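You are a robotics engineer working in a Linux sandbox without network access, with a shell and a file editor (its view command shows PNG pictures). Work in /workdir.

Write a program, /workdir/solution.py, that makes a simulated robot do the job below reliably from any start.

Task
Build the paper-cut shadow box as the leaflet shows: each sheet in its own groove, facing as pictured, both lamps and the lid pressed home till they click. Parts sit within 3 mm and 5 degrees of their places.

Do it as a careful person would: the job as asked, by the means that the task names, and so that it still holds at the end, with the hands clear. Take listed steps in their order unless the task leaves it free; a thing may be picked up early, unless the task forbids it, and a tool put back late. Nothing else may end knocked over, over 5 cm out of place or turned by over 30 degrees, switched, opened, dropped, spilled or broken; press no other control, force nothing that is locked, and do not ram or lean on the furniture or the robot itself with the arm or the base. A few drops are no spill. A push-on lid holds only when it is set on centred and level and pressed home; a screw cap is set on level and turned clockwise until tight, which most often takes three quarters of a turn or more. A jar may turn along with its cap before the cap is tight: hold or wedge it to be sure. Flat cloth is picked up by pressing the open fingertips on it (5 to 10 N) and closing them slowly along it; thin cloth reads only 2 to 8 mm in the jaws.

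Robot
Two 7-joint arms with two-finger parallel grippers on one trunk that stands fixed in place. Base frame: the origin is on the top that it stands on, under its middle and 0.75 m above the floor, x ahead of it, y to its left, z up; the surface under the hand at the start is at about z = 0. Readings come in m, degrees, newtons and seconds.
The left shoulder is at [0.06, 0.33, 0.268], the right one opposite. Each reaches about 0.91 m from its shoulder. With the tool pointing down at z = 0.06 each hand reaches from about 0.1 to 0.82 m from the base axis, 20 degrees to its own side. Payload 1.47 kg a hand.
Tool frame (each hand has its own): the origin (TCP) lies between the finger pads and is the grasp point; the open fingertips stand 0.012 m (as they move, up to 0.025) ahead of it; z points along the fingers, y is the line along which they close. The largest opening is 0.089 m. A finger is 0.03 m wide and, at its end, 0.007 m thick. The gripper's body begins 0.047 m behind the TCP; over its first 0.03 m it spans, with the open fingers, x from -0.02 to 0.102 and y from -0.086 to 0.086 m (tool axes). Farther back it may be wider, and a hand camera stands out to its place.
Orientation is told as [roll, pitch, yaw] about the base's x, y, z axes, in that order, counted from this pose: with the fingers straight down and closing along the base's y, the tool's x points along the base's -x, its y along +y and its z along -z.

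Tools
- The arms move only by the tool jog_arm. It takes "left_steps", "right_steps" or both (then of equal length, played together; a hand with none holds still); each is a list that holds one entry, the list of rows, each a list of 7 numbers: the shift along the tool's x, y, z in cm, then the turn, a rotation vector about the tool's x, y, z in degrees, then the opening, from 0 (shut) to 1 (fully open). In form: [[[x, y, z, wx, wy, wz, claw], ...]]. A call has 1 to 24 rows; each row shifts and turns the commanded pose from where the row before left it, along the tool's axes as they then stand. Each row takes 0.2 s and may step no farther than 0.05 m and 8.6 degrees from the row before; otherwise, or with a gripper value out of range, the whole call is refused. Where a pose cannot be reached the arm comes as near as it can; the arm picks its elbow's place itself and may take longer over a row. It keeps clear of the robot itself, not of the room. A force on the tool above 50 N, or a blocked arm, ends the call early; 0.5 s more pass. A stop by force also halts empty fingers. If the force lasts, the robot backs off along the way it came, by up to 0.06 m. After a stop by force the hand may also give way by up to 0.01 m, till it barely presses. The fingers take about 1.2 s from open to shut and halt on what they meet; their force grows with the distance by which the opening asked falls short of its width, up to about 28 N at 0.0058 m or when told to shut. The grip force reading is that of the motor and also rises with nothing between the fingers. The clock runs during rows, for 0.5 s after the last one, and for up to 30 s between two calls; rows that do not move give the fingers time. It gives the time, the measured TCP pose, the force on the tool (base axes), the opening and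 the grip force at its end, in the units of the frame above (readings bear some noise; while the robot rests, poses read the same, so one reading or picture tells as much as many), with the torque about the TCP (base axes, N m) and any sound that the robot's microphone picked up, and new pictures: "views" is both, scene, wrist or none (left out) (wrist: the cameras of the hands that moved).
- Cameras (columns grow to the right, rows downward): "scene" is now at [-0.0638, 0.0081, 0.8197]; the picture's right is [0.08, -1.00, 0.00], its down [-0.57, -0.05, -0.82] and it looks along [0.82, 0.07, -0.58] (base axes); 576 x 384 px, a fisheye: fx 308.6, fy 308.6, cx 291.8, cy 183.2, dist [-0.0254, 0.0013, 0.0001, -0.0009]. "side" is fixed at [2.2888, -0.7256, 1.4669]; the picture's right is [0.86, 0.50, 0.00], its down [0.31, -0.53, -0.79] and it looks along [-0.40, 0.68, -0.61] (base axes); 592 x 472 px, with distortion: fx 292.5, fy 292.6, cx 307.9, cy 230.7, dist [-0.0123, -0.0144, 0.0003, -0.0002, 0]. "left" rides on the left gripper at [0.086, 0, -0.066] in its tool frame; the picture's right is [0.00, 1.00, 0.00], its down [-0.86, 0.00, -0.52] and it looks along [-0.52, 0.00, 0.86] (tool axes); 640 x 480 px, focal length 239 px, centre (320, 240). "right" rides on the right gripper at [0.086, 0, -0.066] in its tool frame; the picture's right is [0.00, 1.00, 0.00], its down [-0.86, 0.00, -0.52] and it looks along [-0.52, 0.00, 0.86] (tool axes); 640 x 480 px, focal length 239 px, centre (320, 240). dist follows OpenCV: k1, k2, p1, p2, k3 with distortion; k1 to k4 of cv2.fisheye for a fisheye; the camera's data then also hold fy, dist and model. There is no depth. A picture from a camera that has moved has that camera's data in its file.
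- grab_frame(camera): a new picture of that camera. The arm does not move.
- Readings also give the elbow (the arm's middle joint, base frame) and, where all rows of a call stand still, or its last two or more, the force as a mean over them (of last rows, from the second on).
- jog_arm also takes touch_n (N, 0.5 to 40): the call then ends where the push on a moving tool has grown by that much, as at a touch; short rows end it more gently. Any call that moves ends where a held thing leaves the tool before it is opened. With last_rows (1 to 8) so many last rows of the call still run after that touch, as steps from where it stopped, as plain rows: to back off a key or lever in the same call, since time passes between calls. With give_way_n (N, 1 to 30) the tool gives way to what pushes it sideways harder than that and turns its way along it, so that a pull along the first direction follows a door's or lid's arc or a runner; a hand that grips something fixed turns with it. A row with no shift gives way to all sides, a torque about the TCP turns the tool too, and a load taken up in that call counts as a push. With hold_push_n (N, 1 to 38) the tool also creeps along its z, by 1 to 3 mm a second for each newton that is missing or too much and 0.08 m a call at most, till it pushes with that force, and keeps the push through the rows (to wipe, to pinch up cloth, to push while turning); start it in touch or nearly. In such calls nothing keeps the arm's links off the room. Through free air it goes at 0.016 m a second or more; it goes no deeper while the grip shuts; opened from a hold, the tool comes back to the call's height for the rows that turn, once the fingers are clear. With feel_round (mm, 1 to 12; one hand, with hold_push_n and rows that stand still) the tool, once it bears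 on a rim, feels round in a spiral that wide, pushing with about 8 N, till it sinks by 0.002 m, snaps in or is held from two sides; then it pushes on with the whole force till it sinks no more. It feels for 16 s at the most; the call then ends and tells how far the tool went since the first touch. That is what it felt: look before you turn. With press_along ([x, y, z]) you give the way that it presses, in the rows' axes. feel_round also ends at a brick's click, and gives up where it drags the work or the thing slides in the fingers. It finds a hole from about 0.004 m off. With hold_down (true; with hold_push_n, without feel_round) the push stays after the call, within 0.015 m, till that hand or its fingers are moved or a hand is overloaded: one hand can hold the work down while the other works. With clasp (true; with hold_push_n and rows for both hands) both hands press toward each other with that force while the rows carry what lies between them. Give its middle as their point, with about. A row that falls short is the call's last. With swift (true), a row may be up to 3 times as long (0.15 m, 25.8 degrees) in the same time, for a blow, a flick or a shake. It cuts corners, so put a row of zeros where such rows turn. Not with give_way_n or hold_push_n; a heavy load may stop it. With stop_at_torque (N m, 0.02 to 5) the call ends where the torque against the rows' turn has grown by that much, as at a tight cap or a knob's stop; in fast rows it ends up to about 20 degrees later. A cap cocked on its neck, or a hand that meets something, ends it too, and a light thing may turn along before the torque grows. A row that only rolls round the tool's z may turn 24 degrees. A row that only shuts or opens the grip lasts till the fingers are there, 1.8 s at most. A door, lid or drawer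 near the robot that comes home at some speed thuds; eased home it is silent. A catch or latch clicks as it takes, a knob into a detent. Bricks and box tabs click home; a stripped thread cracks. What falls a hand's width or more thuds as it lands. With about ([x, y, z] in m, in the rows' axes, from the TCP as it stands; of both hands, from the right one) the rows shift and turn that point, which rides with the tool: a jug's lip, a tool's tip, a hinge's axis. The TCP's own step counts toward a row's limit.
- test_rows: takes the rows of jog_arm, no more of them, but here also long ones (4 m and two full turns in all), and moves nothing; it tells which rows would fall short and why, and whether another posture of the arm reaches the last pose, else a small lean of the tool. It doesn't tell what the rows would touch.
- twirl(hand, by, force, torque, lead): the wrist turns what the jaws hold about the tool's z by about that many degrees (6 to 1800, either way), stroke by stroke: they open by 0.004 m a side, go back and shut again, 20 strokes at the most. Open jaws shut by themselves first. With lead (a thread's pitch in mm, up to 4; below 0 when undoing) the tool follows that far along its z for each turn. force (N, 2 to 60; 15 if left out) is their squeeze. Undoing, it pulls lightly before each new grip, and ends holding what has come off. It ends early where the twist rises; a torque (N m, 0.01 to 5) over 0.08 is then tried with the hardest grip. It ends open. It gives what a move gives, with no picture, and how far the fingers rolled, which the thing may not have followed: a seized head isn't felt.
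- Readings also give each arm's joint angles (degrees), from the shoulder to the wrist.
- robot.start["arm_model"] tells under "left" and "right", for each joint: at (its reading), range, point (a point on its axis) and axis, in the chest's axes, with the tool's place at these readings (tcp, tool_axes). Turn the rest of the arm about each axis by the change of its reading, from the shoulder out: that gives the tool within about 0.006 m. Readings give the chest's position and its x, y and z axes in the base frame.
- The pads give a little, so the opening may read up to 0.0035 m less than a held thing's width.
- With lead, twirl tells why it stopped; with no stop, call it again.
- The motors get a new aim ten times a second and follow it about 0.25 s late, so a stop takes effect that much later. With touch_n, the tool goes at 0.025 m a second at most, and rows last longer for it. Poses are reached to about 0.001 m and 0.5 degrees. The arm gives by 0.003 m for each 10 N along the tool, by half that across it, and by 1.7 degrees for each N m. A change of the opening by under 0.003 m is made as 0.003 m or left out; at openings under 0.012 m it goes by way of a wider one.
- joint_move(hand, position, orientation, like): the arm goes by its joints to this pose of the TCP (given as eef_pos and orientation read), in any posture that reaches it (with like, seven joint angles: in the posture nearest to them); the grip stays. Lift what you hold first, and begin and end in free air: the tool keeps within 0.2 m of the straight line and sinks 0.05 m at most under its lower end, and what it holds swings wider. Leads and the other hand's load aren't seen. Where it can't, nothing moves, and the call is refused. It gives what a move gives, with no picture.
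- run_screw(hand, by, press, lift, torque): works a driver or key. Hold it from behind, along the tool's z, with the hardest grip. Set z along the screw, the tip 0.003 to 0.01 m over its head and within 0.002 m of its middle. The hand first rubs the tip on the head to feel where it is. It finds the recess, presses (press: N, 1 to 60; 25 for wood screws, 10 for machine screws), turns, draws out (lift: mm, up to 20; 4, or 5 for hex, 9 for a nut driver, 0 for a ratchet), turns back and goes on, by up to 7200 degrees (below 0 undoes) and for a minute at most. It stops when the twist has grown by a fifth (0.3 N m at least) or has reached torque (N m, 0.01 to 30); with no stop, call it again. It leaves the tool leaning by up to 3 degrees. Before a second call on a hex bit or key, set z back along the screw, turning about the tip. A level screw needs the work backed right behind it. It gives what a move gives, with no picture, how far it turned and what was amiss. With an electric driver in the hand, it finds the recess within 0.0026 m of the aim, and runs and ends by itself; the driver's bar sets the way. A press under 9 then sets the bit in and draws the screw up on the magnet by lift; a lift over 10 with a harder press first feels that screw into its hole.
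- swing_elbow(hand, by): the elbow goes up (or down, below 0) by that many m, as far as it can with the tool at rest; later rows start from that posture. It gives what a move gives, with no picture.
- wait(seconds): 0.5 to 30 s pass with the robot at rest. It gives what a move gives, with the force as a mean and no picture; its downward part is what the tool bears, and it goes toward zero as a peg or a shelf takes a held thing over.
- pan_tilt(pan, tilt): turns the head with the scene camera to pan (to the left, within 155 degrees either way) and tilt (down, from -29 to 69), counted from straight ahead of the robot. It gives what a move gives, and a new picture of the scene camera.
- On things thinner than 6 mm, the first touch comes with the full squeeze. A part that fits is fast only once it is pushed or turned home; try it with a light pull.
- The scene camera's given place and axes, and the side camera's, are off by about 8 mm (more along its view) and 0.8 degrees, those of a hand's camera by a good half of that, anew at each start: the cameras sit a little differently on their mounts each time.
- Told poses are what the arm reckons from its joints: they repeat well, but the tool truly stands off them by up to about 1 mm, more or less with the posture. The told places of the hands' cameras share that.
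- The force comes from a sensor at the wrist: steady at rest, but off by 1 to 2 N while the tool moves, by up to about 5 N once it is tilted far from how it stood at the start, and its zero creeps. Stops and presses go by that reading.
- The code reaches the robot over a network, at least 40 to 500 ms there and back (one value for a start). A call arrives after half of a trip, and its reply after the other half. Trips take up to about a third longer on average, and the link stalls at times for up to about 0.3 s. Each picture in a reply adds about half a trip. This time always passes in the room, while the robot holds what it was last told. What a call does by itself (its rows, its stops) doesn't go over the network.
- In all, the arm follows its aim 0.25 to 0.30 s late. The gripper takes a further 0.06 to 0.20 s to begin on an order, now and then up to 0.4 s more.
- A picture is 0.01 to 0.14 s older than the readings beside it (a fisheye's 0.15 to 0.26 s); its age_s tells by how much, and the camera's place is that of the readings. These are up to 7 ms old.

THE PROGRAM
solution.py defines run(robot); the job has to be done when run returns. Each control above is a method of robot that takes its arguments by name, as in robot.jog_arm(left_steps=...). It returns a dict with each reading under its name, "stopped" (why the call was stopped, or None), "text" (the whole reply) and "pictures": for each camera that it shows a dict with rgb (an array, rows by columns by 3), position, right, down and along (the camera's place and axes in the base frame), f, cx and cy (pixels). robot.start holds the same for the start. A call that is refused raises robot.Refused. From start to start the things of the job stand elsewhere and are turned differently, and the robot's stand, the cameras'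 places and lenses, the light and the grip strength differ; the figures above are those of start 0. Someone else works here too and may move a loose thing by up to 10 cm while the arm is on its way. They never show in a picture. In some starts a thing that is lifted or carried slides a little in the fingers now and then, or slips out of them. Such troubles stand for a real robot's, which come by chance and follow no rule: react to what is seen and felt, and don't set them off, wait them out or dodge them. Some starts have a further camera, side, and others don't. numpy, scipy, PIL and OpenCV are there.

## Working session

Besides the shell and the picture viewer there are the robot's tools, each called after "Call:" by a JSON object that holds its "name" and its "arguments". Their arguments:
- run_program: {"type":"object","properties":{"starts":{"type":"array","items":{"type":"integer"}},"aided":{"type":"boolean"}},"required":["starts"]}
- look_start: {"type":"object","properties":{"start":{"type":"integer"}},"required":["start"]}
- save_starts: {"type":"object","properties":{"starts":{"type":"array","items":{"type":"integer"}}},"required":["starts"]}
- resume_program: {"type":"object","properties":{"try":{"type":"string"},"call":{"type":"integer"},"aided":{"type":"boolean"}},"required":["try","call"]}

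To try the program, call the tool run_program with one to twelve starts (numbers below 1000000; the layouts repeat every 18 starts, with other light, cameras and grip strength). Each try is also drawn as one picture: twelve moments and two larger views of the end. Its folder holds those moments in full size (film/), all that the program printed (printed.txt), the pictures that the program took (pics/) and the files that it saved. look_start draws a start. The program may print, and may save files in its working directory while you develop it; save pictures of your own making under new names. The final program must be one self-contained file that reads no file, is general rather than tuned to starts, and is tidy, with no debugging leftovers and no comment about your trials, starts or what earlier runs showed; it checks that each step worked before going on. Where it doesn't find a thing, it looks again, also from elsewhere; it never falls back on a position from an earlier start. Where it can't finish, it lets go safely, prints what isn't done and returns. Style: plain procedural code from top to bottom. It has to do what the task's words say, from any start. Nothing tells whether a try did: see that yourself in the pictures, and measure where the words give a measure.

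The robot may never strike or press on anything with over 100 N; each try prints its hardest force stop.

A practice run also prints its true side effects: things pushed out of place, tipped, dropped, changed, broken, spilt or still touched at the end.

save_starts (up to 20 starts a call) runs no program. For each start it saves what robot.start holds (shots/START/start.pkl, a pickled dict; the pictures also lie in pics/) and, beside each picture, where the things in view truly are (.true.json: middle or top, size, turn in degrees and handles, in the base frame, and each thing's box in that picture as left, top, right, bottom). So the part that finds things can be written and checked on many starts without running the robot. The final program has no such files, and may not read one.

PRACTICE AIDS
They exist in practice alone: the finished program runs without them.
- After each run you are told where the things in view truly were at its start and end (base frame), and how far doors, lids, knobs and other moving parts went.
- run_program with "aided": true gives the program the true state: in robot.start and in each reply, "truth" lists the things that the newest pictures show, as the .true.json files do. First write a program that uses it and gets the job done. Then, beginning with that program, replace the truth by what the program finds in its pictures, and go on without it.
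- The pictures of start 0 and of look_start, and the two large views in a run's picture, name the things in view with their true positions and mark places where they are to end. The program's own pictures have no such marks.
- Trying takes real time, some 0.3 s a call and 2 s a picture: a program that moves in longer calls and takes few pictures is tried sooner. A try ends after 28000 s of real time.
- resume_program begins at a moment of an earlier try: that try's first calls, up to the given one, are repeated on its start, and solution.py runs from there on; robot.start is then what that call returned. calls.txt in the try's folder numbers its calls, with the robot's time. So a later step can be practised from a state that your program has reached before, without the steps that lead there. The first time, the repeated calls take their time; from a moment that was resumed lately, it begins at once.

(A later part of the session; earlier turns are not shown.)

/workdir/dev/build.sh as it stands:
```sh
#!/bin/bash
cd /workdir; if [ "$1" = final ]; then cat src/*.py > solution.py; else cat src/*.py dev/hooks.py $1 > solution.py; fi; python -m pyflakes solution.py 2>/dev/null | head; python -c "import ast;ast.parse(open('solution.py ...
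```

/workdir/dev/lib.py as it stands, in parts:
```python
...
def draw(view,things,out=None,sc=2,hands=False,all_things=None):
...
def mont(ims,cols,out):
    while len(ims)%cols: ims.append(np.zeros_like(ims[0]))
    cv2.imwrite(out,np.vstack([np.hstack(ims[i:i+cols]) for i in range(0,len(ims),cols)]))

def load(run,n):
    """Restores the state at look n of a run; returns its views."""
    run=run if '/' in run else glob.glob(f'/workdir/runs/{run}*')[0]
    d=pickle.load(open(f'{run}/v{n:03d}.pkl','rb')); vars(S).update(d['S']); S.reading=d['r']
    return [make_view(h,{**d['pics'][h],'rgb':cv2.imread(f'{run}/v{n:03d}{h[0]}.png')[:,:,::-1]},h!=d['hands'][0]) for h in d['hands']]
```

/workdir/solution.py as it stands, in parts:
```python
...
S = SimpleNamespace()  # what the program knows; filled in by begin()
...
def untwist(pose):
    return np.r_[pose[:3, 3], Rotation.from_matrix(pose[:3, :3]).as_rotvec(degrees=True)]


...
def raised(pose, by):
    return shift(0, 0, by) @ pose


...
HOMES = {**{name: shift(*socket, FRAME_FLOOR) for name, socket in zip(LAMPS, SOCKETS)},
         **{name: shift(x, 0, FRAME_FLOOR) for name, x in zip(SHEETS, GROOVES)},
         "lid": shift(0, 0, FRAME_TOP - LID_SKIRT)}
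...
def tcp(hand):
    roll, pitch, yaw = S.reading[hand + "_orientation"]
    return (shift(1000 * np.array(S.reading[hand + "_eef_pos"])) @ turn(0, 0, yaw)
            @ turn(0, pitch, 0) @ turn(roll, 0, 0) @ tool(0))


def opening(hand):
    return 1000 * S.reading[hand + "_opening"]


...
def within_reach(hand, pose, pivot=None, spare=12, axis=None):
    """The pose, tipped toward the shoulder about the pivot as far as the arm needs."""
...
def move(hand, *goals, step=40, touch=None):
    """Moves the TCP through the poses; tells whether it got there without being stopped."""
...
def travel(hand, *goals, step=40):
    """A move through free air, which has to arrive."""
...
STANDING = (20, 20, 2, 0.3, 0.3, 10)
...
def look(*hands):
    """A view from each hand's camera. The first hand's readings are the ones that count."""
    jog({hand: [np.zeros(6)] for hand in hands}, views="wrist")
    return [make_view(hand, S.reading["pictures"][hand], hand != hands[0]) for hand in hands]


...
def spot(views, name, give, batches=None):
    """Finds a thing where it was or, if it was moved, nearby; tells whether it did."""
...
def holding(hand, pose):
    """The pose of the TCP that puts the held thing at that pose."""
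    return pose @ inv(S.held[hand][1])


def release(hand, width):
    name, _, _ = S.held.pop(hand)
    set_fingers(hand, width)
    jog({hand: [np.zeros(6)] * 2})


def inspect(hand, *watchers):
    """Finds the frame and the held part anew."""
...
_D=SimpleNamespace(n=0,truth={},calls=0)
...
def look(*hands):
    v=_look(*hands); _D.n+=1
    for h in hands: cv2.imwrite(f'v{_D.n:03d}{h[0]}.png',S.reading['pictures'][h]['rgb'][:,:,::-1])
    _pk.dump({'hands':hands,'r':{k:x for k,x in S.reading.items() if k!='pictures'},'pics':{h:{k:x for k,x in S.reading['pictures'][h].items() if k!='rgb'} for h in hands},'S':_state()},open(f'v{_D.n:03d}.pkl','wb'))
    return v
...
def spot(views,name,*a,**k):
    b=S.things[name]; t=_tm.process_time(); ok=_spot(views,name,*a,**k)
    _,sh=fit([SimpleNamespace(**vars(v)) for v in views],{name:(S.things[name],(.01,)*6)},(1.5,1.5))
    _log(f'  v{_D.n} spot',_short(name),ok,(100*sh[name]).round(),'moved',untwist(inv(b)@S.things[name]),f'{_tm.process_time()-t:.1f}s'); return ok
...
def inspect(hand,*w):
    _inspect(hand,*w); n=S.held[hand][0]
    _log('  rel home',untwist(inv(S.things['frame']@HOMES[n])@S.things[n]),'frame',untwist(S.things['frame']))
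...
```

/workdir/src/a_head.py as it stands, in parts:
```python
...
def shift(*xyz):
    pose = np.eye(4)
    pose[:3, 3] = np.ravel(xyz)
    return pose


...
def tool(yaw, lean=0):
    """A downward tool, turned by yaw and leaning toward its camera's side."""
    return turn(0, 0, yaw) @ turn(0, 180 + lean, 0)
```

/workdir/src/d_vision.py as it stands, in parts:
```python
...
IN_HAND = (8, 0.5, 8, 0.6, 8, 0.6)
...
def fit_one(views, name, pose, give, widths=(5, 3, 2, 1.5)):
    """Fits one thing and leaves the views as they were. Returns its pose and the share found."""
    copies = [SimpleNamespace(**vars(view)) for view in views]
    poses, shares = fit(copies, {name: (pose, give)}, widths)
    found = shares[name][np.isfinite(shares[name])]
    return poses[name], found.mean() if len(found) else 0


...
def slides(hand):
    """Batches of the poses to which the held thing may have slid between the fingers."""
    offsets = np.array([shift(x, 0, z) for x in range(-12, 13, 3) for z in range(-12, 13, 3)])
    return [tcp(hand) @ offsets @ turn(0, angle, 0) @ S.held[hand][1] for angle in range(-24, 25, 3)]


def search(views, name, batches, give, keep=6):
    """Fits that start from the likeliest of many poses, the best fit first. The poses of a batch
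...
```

```bash
cd /workdir; cat > dev/resume.py <<'E'
import sys,pickle,base64,glob,os,zlib
# usage: resume.py rundir look_number snippet_file  -> builds solution.py, prints the call to resume at
run,n,snip=sys.argv[1],int(sys.argv[2]),open(sys.argv[3]).read()
d=pickle.load(open(f'/workdir/runs/{run}/v{n:03d}.pkl','rb'))
calls=[l.split() for l in open(f'/workdir/runs/{run}/calls.txt') if l.split() and l.split()[0].isdigit()]
c=min(calls,key=lambda c:abs(float(c[1])-d['r']['clock']))
body=''.join('    '+l+'\n' for l in snip.split('\n'))
open('/tmp/res.py','w').write(f'''
import base64 as _b64
def _run(robot):
    vars(S).update(_pk.loads(_b64.b64decode({base64.b64encode(pickle.dumps(d['S']))!r}))); S.robot=robot; S.reading=robot.start; _D.n={n}
{body}''')
os.system('/workdir/dev/build.sh /tmp/res.py'); print('call',c[0],c[1],d['r']['clock'])
E
grep -n "rel home\|v0*[0-9]* spot purple\|seated" runs/016_start4/log.txt | sed -n '14,24p' | cut -c1-130
cat > /tmp/snip.py <<'E'
def F(tag):
    v=look('left'); spot(v,'frame',STANDING); print('NOTE',tag,untwist(S.things['frame']),tcp('right')[:3,3],S.reading['right_ft_force'],S.reading['right_wrist_torque'],opening('right'))
hand='right'; name=S.held[hand][0]; home=HOMES[name]; over=raised(home,120)
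inspect(hand,'left'); F('start'); F('start')
F0=S.things['frame']
move(hand, holding(hand, F0 @ raised(over, -22)), step=2, touch=2.5); F('entered')
move(hand, holding(hand, F0 @ raised(home, 60)), step=5, touch=4); F('half')
last=holding(hand, F0 @ raised(home, 13.4))
move(hand, last, step=5, touch=4); F('down')
release(hand,6); F('released')
travel(hand, raised(last, 20), within_reach(hand, raised(last, 60)), step=15); F('up')
E
python dev/resume.py 016_start4 32 /tmp/snip.py; grep -B1 -A2 "v32 \|v33 " runs/016_start4/log.txt | cut -c1-130
```

```text
71:   seated 1.0 [-0.   0.  -2.4  0.1 -0.  -0. ]
76:[242]   rel home [  3.3   0.8 119.2   0.4  -0.9  -0.5] frame [557.4  51.4  10.4   0.    0.    4.3]
79:[244]   rel home [  0.2   0.3 120.1   0.   -0.3   0. ] frame [557.3  51.1  10.1  -0.1   0.1   4.4]
81:   seated 0.94 [-0.   0.  -1.7 -0.2 -0.   0. ]
83:[263]   v36 spot purple True [88.] moved [ 0.2  0.3  0.  -0.  -0.1  0. ] 0.0s
85:[275]   v37 spot purple True [86. 89.] moved [-0.2  1.7  0.1  0.3 -0.2 -0.1] 0.3s
86:[275]   rel home [  2.3   0.5 120.9   0.2  -0.   -0.1] frame [555.1  50.1  10.3  -0.1   0.    3.5]
88:[278]   v38 spot purple True [86. 90.] moved [ 1.2  0.2  0.8  0.1 -0.6  0. ] 0.0s
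89:[278]   rel home [  1.5   0.4 120.8   0.1  -0.5  -0.1] frame [555.3  50.2  10.2  -0.1   0.    3.6]
91:[280]   v39 spot purple True [86. 90.] moved [ 0.6  0.1  1.   0.2 -0.2 -0. ] 0.0s
92:[280]   rel home [  0.3   0.5 120.5   0.2   0.   -0.1] frame [555.   50.   10.2  -0.1   0.1   3.6]
1037 solution.py
call 121 230.0 230.0
[222] set_sheet orange sunset
[230]   v32 spot orange True [79.] moved [ 0.1  0.1  0.  -0.  -0.1  0.1] 0.0s
[242]   v33 spot frame True [88. 93.] moved [-1.7  0.3 -0.4  0.  -0.  -0. ] 0.0s
[242]   v33 spot orange True [86. 91.] moved [ 1.6  1.6 -0.3  0.3 -0.8 -0.4] 0.0s
[242]   rel home [  3.3   0.8 119.2   0.4  -0.9  -0.5] frame [557.4  51.4  10.4   0.    0.    4.3]
[244]   v34 spot frame True [84. 91.] moved [-0.1 -0.3 -0.3 -0.1  0.   0.1] 0.0s
```

```bash
cd /workdir; python dev/resume.py 016_start4 39 /tmp/snip.py
```

```text
1037 solution.py
call 152 279.6 279.6
```

Call:
{"name": "resume_program", "arguments": {"try": "runs/016_start4", "call": 152, "aided": true}}

```text
start 4: the program ran to its end; ended at 300 s after 14 calls; force stops 0; side effects: none; picture: runs/017_start4/film.png
truly, at the start (base frame, m): grooved frame middle [0.56, 0.051, 0.074], turned 93.0 degrees; gold-edged pane middle [0.609, -0.187, 0.067], turned 93.0 degrees; black fir cutout middle [0.519, -0.192, 0.067], turned 93.0 degrees; blue boat cutout middle [0.699, -0.182, 0.067], turned 93.0 degrees; green hill cutout middle [0.474, -0.195, 0.067], turned 93.0 degrees; purple mountain cutout middle [0.654, -0.184, 0.067], turned 93.0 degrees; orange sunset cutout middle [0.564, -0.19, 0.067], turned 93.0 degrees; white diffuser middle [0.429, -0.197, 0.067], turned 93.0 degrees; battery lamp middle [0.429, 0.233, 0.061], turned 93.0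 degrees; battery lamp middle [0.424, 0.323, 0.061], turned 93.0 degrees; oak lid middle [0.596, 0.288, 0.031], turned 93.0 degrees; leaflet middle [0.22, -0.043, 0.133], turned 89.0 degrees; shadow box board middle [0.55, 0.05, 0.021], turned 93.0 degrees
truly, at the end (base frame, m): grooved frame middle [0.556, 0.05, 0.074], turned 94.0 degrees; gold-edged pane middle [0.609, -0.187, 0.067], turned 93.0 degrees; black fir cutout middle [0.519, -0.192, 0.067], turned 93.0 degrees; blue boat cutout middle [0.699, -0.182, 0.067], turned 93.0 degrees; green hill cutout middle [0.474, -0.195, 0.067], turned 93.0 degrees; purple mountain cutout middle [0.563, 0.051, 0.079], turned 94.0 degrees; orange sunset cutout middle [0.55, 0.049, 0.079], turned 94.0 degrees; white diffuser middle [0.537, 0.049, 0.079], turned 94.0 degrees; battery lamp middle [0.515, 0.011, 0.073], turned 94.0 degrees; battery lamp middle [0.51, 0.083, 0.073], turned 94.0 degrees; oak lid middle [0.596, 0.288, 0.031], turned 93.0 degrees; shadow box board middle [0.55, 0.05, 0.021], turned 93.0 degrees; leaflet middle [0.22, -0.043, 0.133], turned 89.0 degrees
NOTE up [557.7  50.4  11.2   0.1  -0.1   3.6] [564.   40.1 216.6] [-0.7, -0.6, 0.1] [0.06, -0.09, -0.05] 6.8
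```

```bash
cd /workdir; grep -v spot runs/017_start4/log.txt | cut -c1-200
```

```text
[281]   rel home [  0.3   0.5 120.6   0.2   0.1  -0.1] frame [554.9  50.1  10.4  -0.1   0.1   3.6]
NOTE start [557.3  50.6  11.1   0.   -0.    3.6] [562.6  39.7 262.5] [-0.7, -0.6, -0.1] [0.06, -0.09, -0.05] 2.4
NOTE start [557.3  50.7  11.2   0.1  -0.1   3.6] [562.7  39.6 262.6] [-1.0, -0.7, 0.1] [0.06, -0.13, -0.06] 2.4
NOTE entered [557.3  50.7  11.3   0.1  -0.1   3.6] [563.9  39.1 241.4] [-1.5, -0.7, -0.3] [0.11, -0.05, -0.07] 2.4
NOTE half [557.4  50.7  11.3   0.1  -0.1   3.7] [563.9  39.1 203.6] [-2.5, -0.5, 0.5] [0.05, -0.01, -0.07] 2.8
NOTE down [558.   50.7  11.2   0.1  -0.1   3.7] [563.4  39.3 157.5] [-1.3, -0.7, 0.1] [0.01, -0.12, -0.03] 2.4
NOTE released [557.8  50.5  11.2   0.1  -0.    3.6] [563.7  39.5 157.3] [-0.6, -0.8, 0.3] [0.08, -0.08, -0.03] 6.8
NOTE up [557.7  50.4  11.2   0.1  -0.1   3.6] [564.   40.1 216.6] [-0.7, -0.6, 0.1] [0.06, -0.09, -0.05] 6.8
```

```bash
cd /workdir/dev; python - <<'E'
from lib import *
ims=[]
for run,n in (('016_start16',17),('016_start6',22),('016_start2',19),('016_start4',21)):
    V=load(run,n); name=S.held['left'][0]; v=V[0]
    print(run,n,untwist(S.held['left'][1]))
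    r=search(V,name,slides('left'),IN_HAND)
    print([(untwist(inv(tcp('left'))@p)[:3].round(1),round(q,2)) for p,q in r])
    g=inv(tool(180))@shift(0,0,-94); p,q=fit_one(V,name,tcp('left')@g,(1,.5,1,.3,.3,.3)); print('nominal',untwist(inv(tcp('left'))@p)[:3],q)
    ims.append(np.vstack([draw(v,{name:pp},sc=4)[820:1620,1060:1540] for pp in (p,r[0][0])]))
mont(ims,4,'/workdir/view/a.png')
E
```

```text
016_start16 17 [   0.16   -0.92   93.21 -179.22   -0.2    -0.62]
[(array([ 3.1, -0.7, 96.3]), np.float64(0.85)), (array([ 0.2, -0.8, 94. ]), np.float64(0.8)), (array([ 0.2, -0.8, 93.9]), np.float64(0.78)), (array([ 7.6, -0.6, 86.7]), np.float64(0.63)), (array([19.5, -0.4, 82.5]), np.float64(0.6)), (array([13.4, -1. , 97.9]), np.float64(0.58))]
nominal [ 0.12 -0.56 93.75] 0.7980769230769231
016_start6 22 [  2.75   0.44  96.28 179.54  -0.19  -8.1 ]
[(array([ 1.9, -0. , 89.3]), np.float64(0.69)), (array([ 3.7, -0.3, 85.6]), np.float64(0.63)), (array([ 7. ,  0.2, 97.5]), np.float64(0.63)), (array([18.7,  0.2, 96.2]), np.float64(0.57)), (array([22.7,  0.3, 85. ]), np.float64(0.56)), (array([10.3, -0.1, 88.4]), np.float64(0.56))]
nominal [-0.1   0.16 93.65] 0.6634615384615384
016_start2 19 [   0.78    0.35   92.09 -179.93   -0.01   -0.79]
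[(array([ -0.4,   0.5, 100.2]), np.float64(0.77)), (array([ 1.1,  0.3, 91.4]), np.float64(0.71)), (array([ 2.5,  0.5, 95. ]), np.float64(0.7)), (array([11.9,  0.3, 98. ]), np.float64(0.62)), (array([ 6.1,  0.5, 98.3]), np.float64(0.59)), (array([-16. ,   0. ,  71.5]), np.float64(0.55))]
nominal [ 0.29  0.25 93.21] 0.7211538461538461
016_start4 21 [  2.6    0.63  88.39 179.46   0.13   3.79]
[(array([ 3.3,  0.6, 93.1]), np.float64(0.78)), (array([ 2.4,  0.6, 88.9]), np.float64(0.73)), (array([-1.9,  0.6, 96.8]), np.float64(0.69)), (array([ 1. ,  0.5, 87.5]), np.float64(0.65)), (array([13.7,  0.5, 94.2]), np.float64(0.59)), (array([18.9,  0. , 81.1]), np.float64(0.55))]
nominal [ 0.82  0.48 91.97] 0.7596153846153846
```

View /workdir/view/a.png

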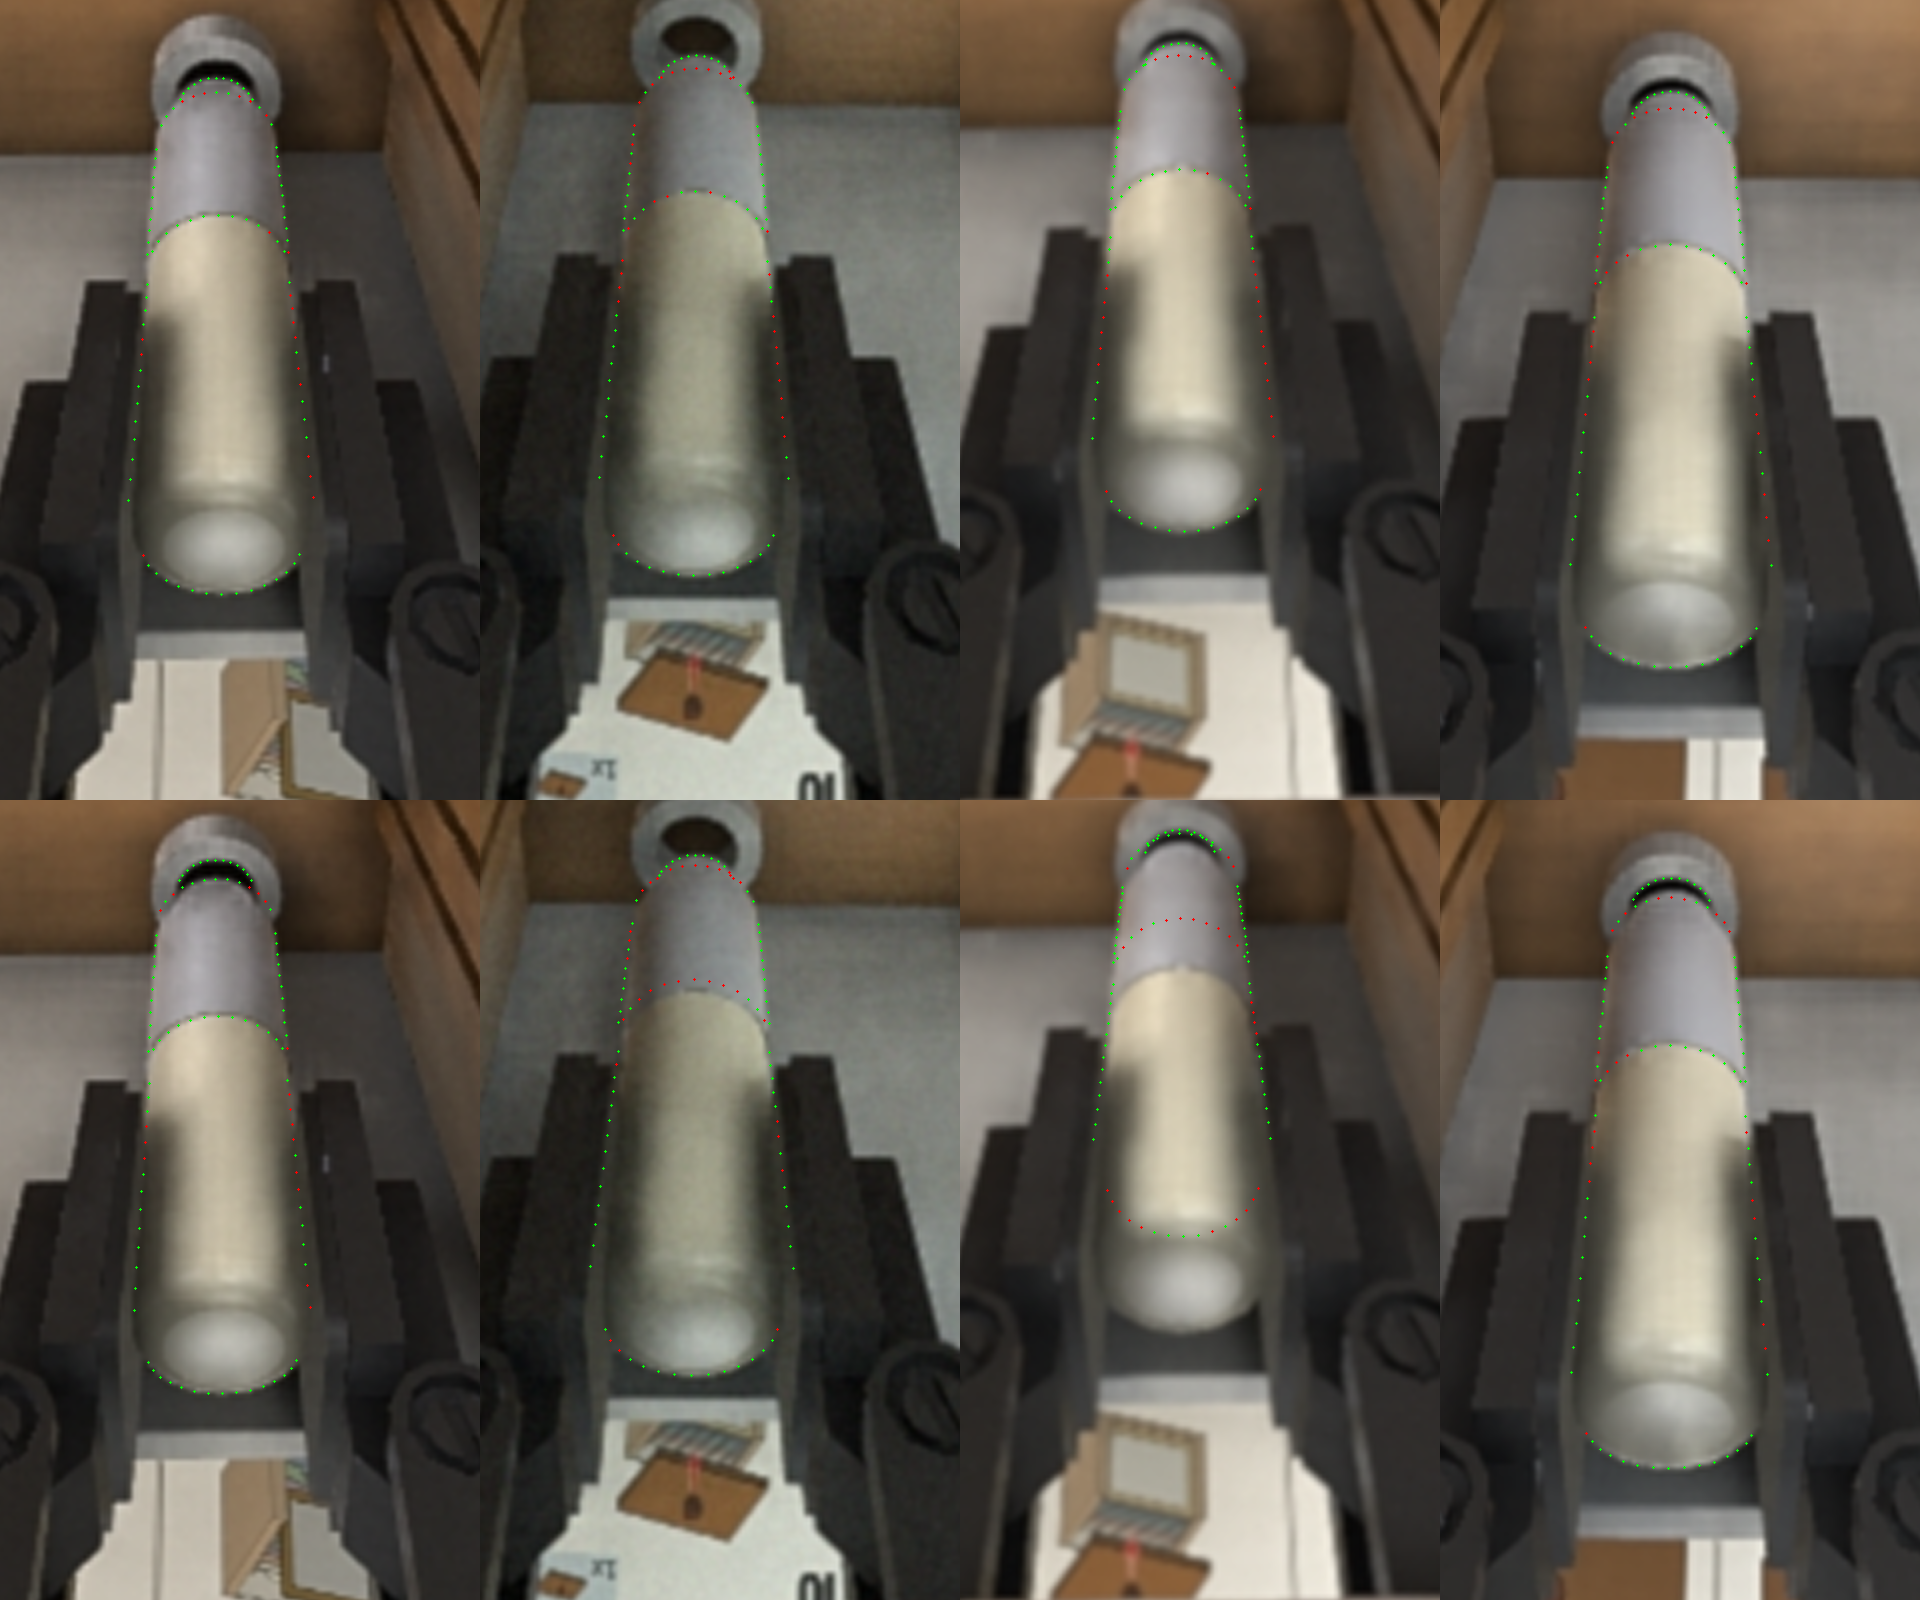

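```bash
cd /workdir; grep -A8 "set_lid lid" runs/016_start1/log.txt | cut -c1-150; python - <<'E'
import glob,re,collections,numpy as np
D=collections.defaultdict(list)
for f in glob.glob('/workdir/runs/016_*/log.txt'):
    step=''
    for l in open(f):
        if re.match(r'\[\d+\] set_',l): step=l.split()[1]
        m=re.search(r'spot (\w+) (\w+) \[(.*?)\] moved',l)
        if m:
            sh=[float(x) for x in m[3].split()]; k=m[1] if m[1] in('frame','lid') else 'lamp' if m[1] in('first','second') else 'sheet'
            for i,x in enumerate(sh): D[step,k,len(sh),i].append(x)
for k,v in sorted(D.items()): print(k,len(v),np.nanpercentile(v,[0,10,50,90]) if np.isfinite(v).any() else '')
E
grep -h calibrated runs/016_*/log.txt | cut -c1-130; grep -h -c "hold_push" runs/016_*/log.txt | tr '\n' ' '; grep -h "snap" runs/016_*/log.txt | cut -c1-60 | awk '{print $4,$5}' | sort | uniq -c
```

```text
[407] set_lid lid
[424]   v54 spot lid True [84.] moved [ 2.9 -0.6 -5.4 -0.  -2.3  0.1] 0.0s
[427]   v55 spot lid True [89. 94.] moved [ 0.2 -0.3 -0.6 -0.3 -0.3 -0.1] 0.0s
[436]   TROUBLE in set_lid : the fingers did not get it
Stopped: the fingers did not get it
[436] post: tcp [554.9 277.3  92.9] [ 486.6 -201.8  211.5] {}
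Not done: lid
('set_lamp', 'frame', 1, 0) 50 [80. 82. 87. 90.]
('set_lamp', 'frame', 2, 0) 20 [82.  85.7 91.  94. ]
('set_lamp', 'frame', 2, 1) 20 [76.  76.9 81.  87. ]
('set_lamp', 'lamp', 1, 0) 71 [67. 72. 81. 88.]
('set_lamp', 'lamp', 2, 0) 20 [63.  63.9 75.5 80. ]
('set_lamp', 'lamp', 2, 1) 20 [41.  71.4 78.  85. ]
('set_lid', 'frame', 2, 0) 12 
('set_lid', 'frame', 2, 1) 12 [ 92.   93.2  98.  100. ]
('set_lid', 'lid', 1, 0) 7 [84.  90.  95.  96.4]
('set_lid', 'lid', 2, 0) 19 [85.  87.6 92.  95. ]
('set_lid', 'lid', 2, 1) 19 [76. 86. 92. 96.]
('set_sheet', 'frame', 1, 0) 50 [86. 89. 90. 93.]
('set_sheet', 'frame', 2, 0) 161 [78. 82. 87. 91.]
('set_sheet', 'frame', 2, 1) 161 [51. 84. 91. 95.]
('set_sheet', 'sheet', 1, 0) 51 [77. 80. 87. 93.]
('set_sheet', 'sheet', 2, 0) 161 [52. 69. 83. 90.]
('set_sheet', 'sheet', 2, 1) 161 [76. 85. 89. 92.]
[32] calibrated left [ 0.8  2.6 13.8  0.2  0.1  0.2] nudges [0.1 0.2 0.  0.2 0.1] frame [610.2  49.3  11.6  -0.2  -0.    3.3]
[65] calibrated right [-3.1 -0.4 -5.9 -0.4  0.1  0.2] nudges [0.1 0.  0.1 0.1 0.1] frame [609.3  52.1  11.3   0.    0.1   3.3]
[32] calibrated left [ 2.7 -6.1  4.5 -0.5 -0.2  0.3] nudges [0.2 0.1 0.1 0.  0.1] frame [509.9  51.1  11.6   0.    0.    3.3]
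[64] calibrated right [ 5.1  6.  -2.   0.  -0.2 -0.3] nudges [0.1 0.  0.1 0.1 0. ] frame [509.9  50.9  11.3   0.    0.1   3.3]
[37] calibrated left [-1.9  0.5  1.1 -0.3 -0.5  0. ] nudges [0.2 0.1 0.1 0.1 0. ] frame [559.9  50.9  10.8   0.   -0.    3.3]
[68] calibrated right [  1.5  -5.2 -15.7  -0.2  -0.2  -0.1] nudges [0.1 0.1 0.1 0.  0.1] frame [560.6  52.7  10.8   0.   -0.1   3.
[40] calibrated left [-4.2  4.  -1.   0.1 -0.4  0.2] nudges [0.1 0.1 0.1 0.1 0.1] frame [609.7  50.9  12.    0.    0.    3.1]
[78] calibrated right [-2.   0.9 -0.7  0.1  0.1  0.2] nudges [0.1 0.1 0.1 0.1 0.1] frame [609.5  51.5  11.8   0.    0.1   3.3]
[37] calibrated left [-0.6 -2.  -6.9  0.2  0.2  0.1] nudges [0.3 0.1 0.1 0.1 0.1] frame [609.9   2.1  11.7   0.    0.1   3.3]
[69] calibrated right [ 4.  -6.4  7.7 -0.1 -0.2 -0.4] nudges [0.1 0.1 0.1 0.1 0.1] frame [610.6   0.   10.9  -0.1   0.    3.2]
[35] calibrated left [ 0.2  2.6 -1.5 -0.2  0.2  0. ] nudges [0.1 0.  0.1 0.1 0.1] frame [660.    1.   11.2   0.    0.    3.2]
[71] calibrated right [-0.6  1.7 -6.6  0.4 -0.4  0.3] nudges [0.1 0.  0.1 0.  0.1] frame [660.3   2.3  10.4   0.1   0.1   3.1]
[52] calibrated left [ 0.7  4.  -8.7 -0.1 -0.1  0.8] nudges [0.1 0.1 0.  0.  0.1] frame [609.9   1.   11.7   0.   -0.    3.3]
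[88] calibrated right [-5.6 -0.7  6.2  0.2 -0.6 -0.2] nudges [0.1 0.1 0.1 0.1 0.1] frame [610.4   2.2  11.2   0.   -0.    3.4]
[37] calibrated left [0.1 0.9 4.9 0.5 0.3 0.2] nudges [0.2 0.1 0.1 0.1 0.1] frame [560.1  51.3  11.    0.   -0.    3.1]
[71] calibrated right [ 0.6 -1.3 -4.5  0.   0.  -0.1] nudges [0.1 0.  0.1 0.  0. ] frame [559.9  51.   11.9  -0.    0.    3.3]
[32] calibrated left [-1.  -5.7  0.   0.1 -0.3  0.1] nudges [0.2 0.1 0.  0.1 0.1] frame [560.8  51.2  11.6  -0.   -0.1   3.2]
[66] calibrated right [ 1.   1.9  2.1 -0.1 -0.4  0.2] nudges [0.1 0.  0.1 0.  0.1] frame [559.3  50.4  10.2  -0.2   0.1   3.2]
[31] calibrated left [ 0.1 -0.5 -3.6 -0.4  0.3 -0.3] nudges [0.1 0.1 0.1 0.  0.1] frame [609.9   1.   11.6   0.    0.    3.2]
[63] calibrated right [-1.9 -0.6 -9.5 -0.1  0.2  0.2] nudges [0.1 0.2 0.1 0.1 0.1] frame [610.4   0.5  11.6  -0.1  -0.    3.1]
[46] calibrated left [ 0.9  0.2 -0.1 -0.4 -0.  -0. ] nudges [0.1 0.1 0.1 0.  0.1] frame [610.3 -48.7  11.4   0.   -0.    3.3]
[79] calibrated right [ 1.9  2.1  3.5  0.3 -0.2 -0. ] nudges [0.1 0.1 0.  0.1 0.1] frame [610.7 -48.6  11.6  -0.   -0.    3.2]
[36] calibrated left [ 0.5  2.7 -2.9  0.2 -0.3  0.1] nudges [0.2 0.  0.1 0.1 0.1] frame [559.7   1.1  11.6   0.    0.    3.4]
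[67] calibrated right [-1.1  1.8 -5.3  0.3 -0.1  0.2] nudges [0.1 0.1 0.  0.  0.1] frame [560.1   1.3  11.1  -0.    0.    3.4]
6 4 7 4 3 0 5 3 4 7 0 6       4 {'hold_push_n': 12,
     10 {'hold_push_n': 18,
      6 {'hold_push_n': 24,
      2 {'touch_n': 3}
      1 {} [548.1
      1 {} [602.6
```

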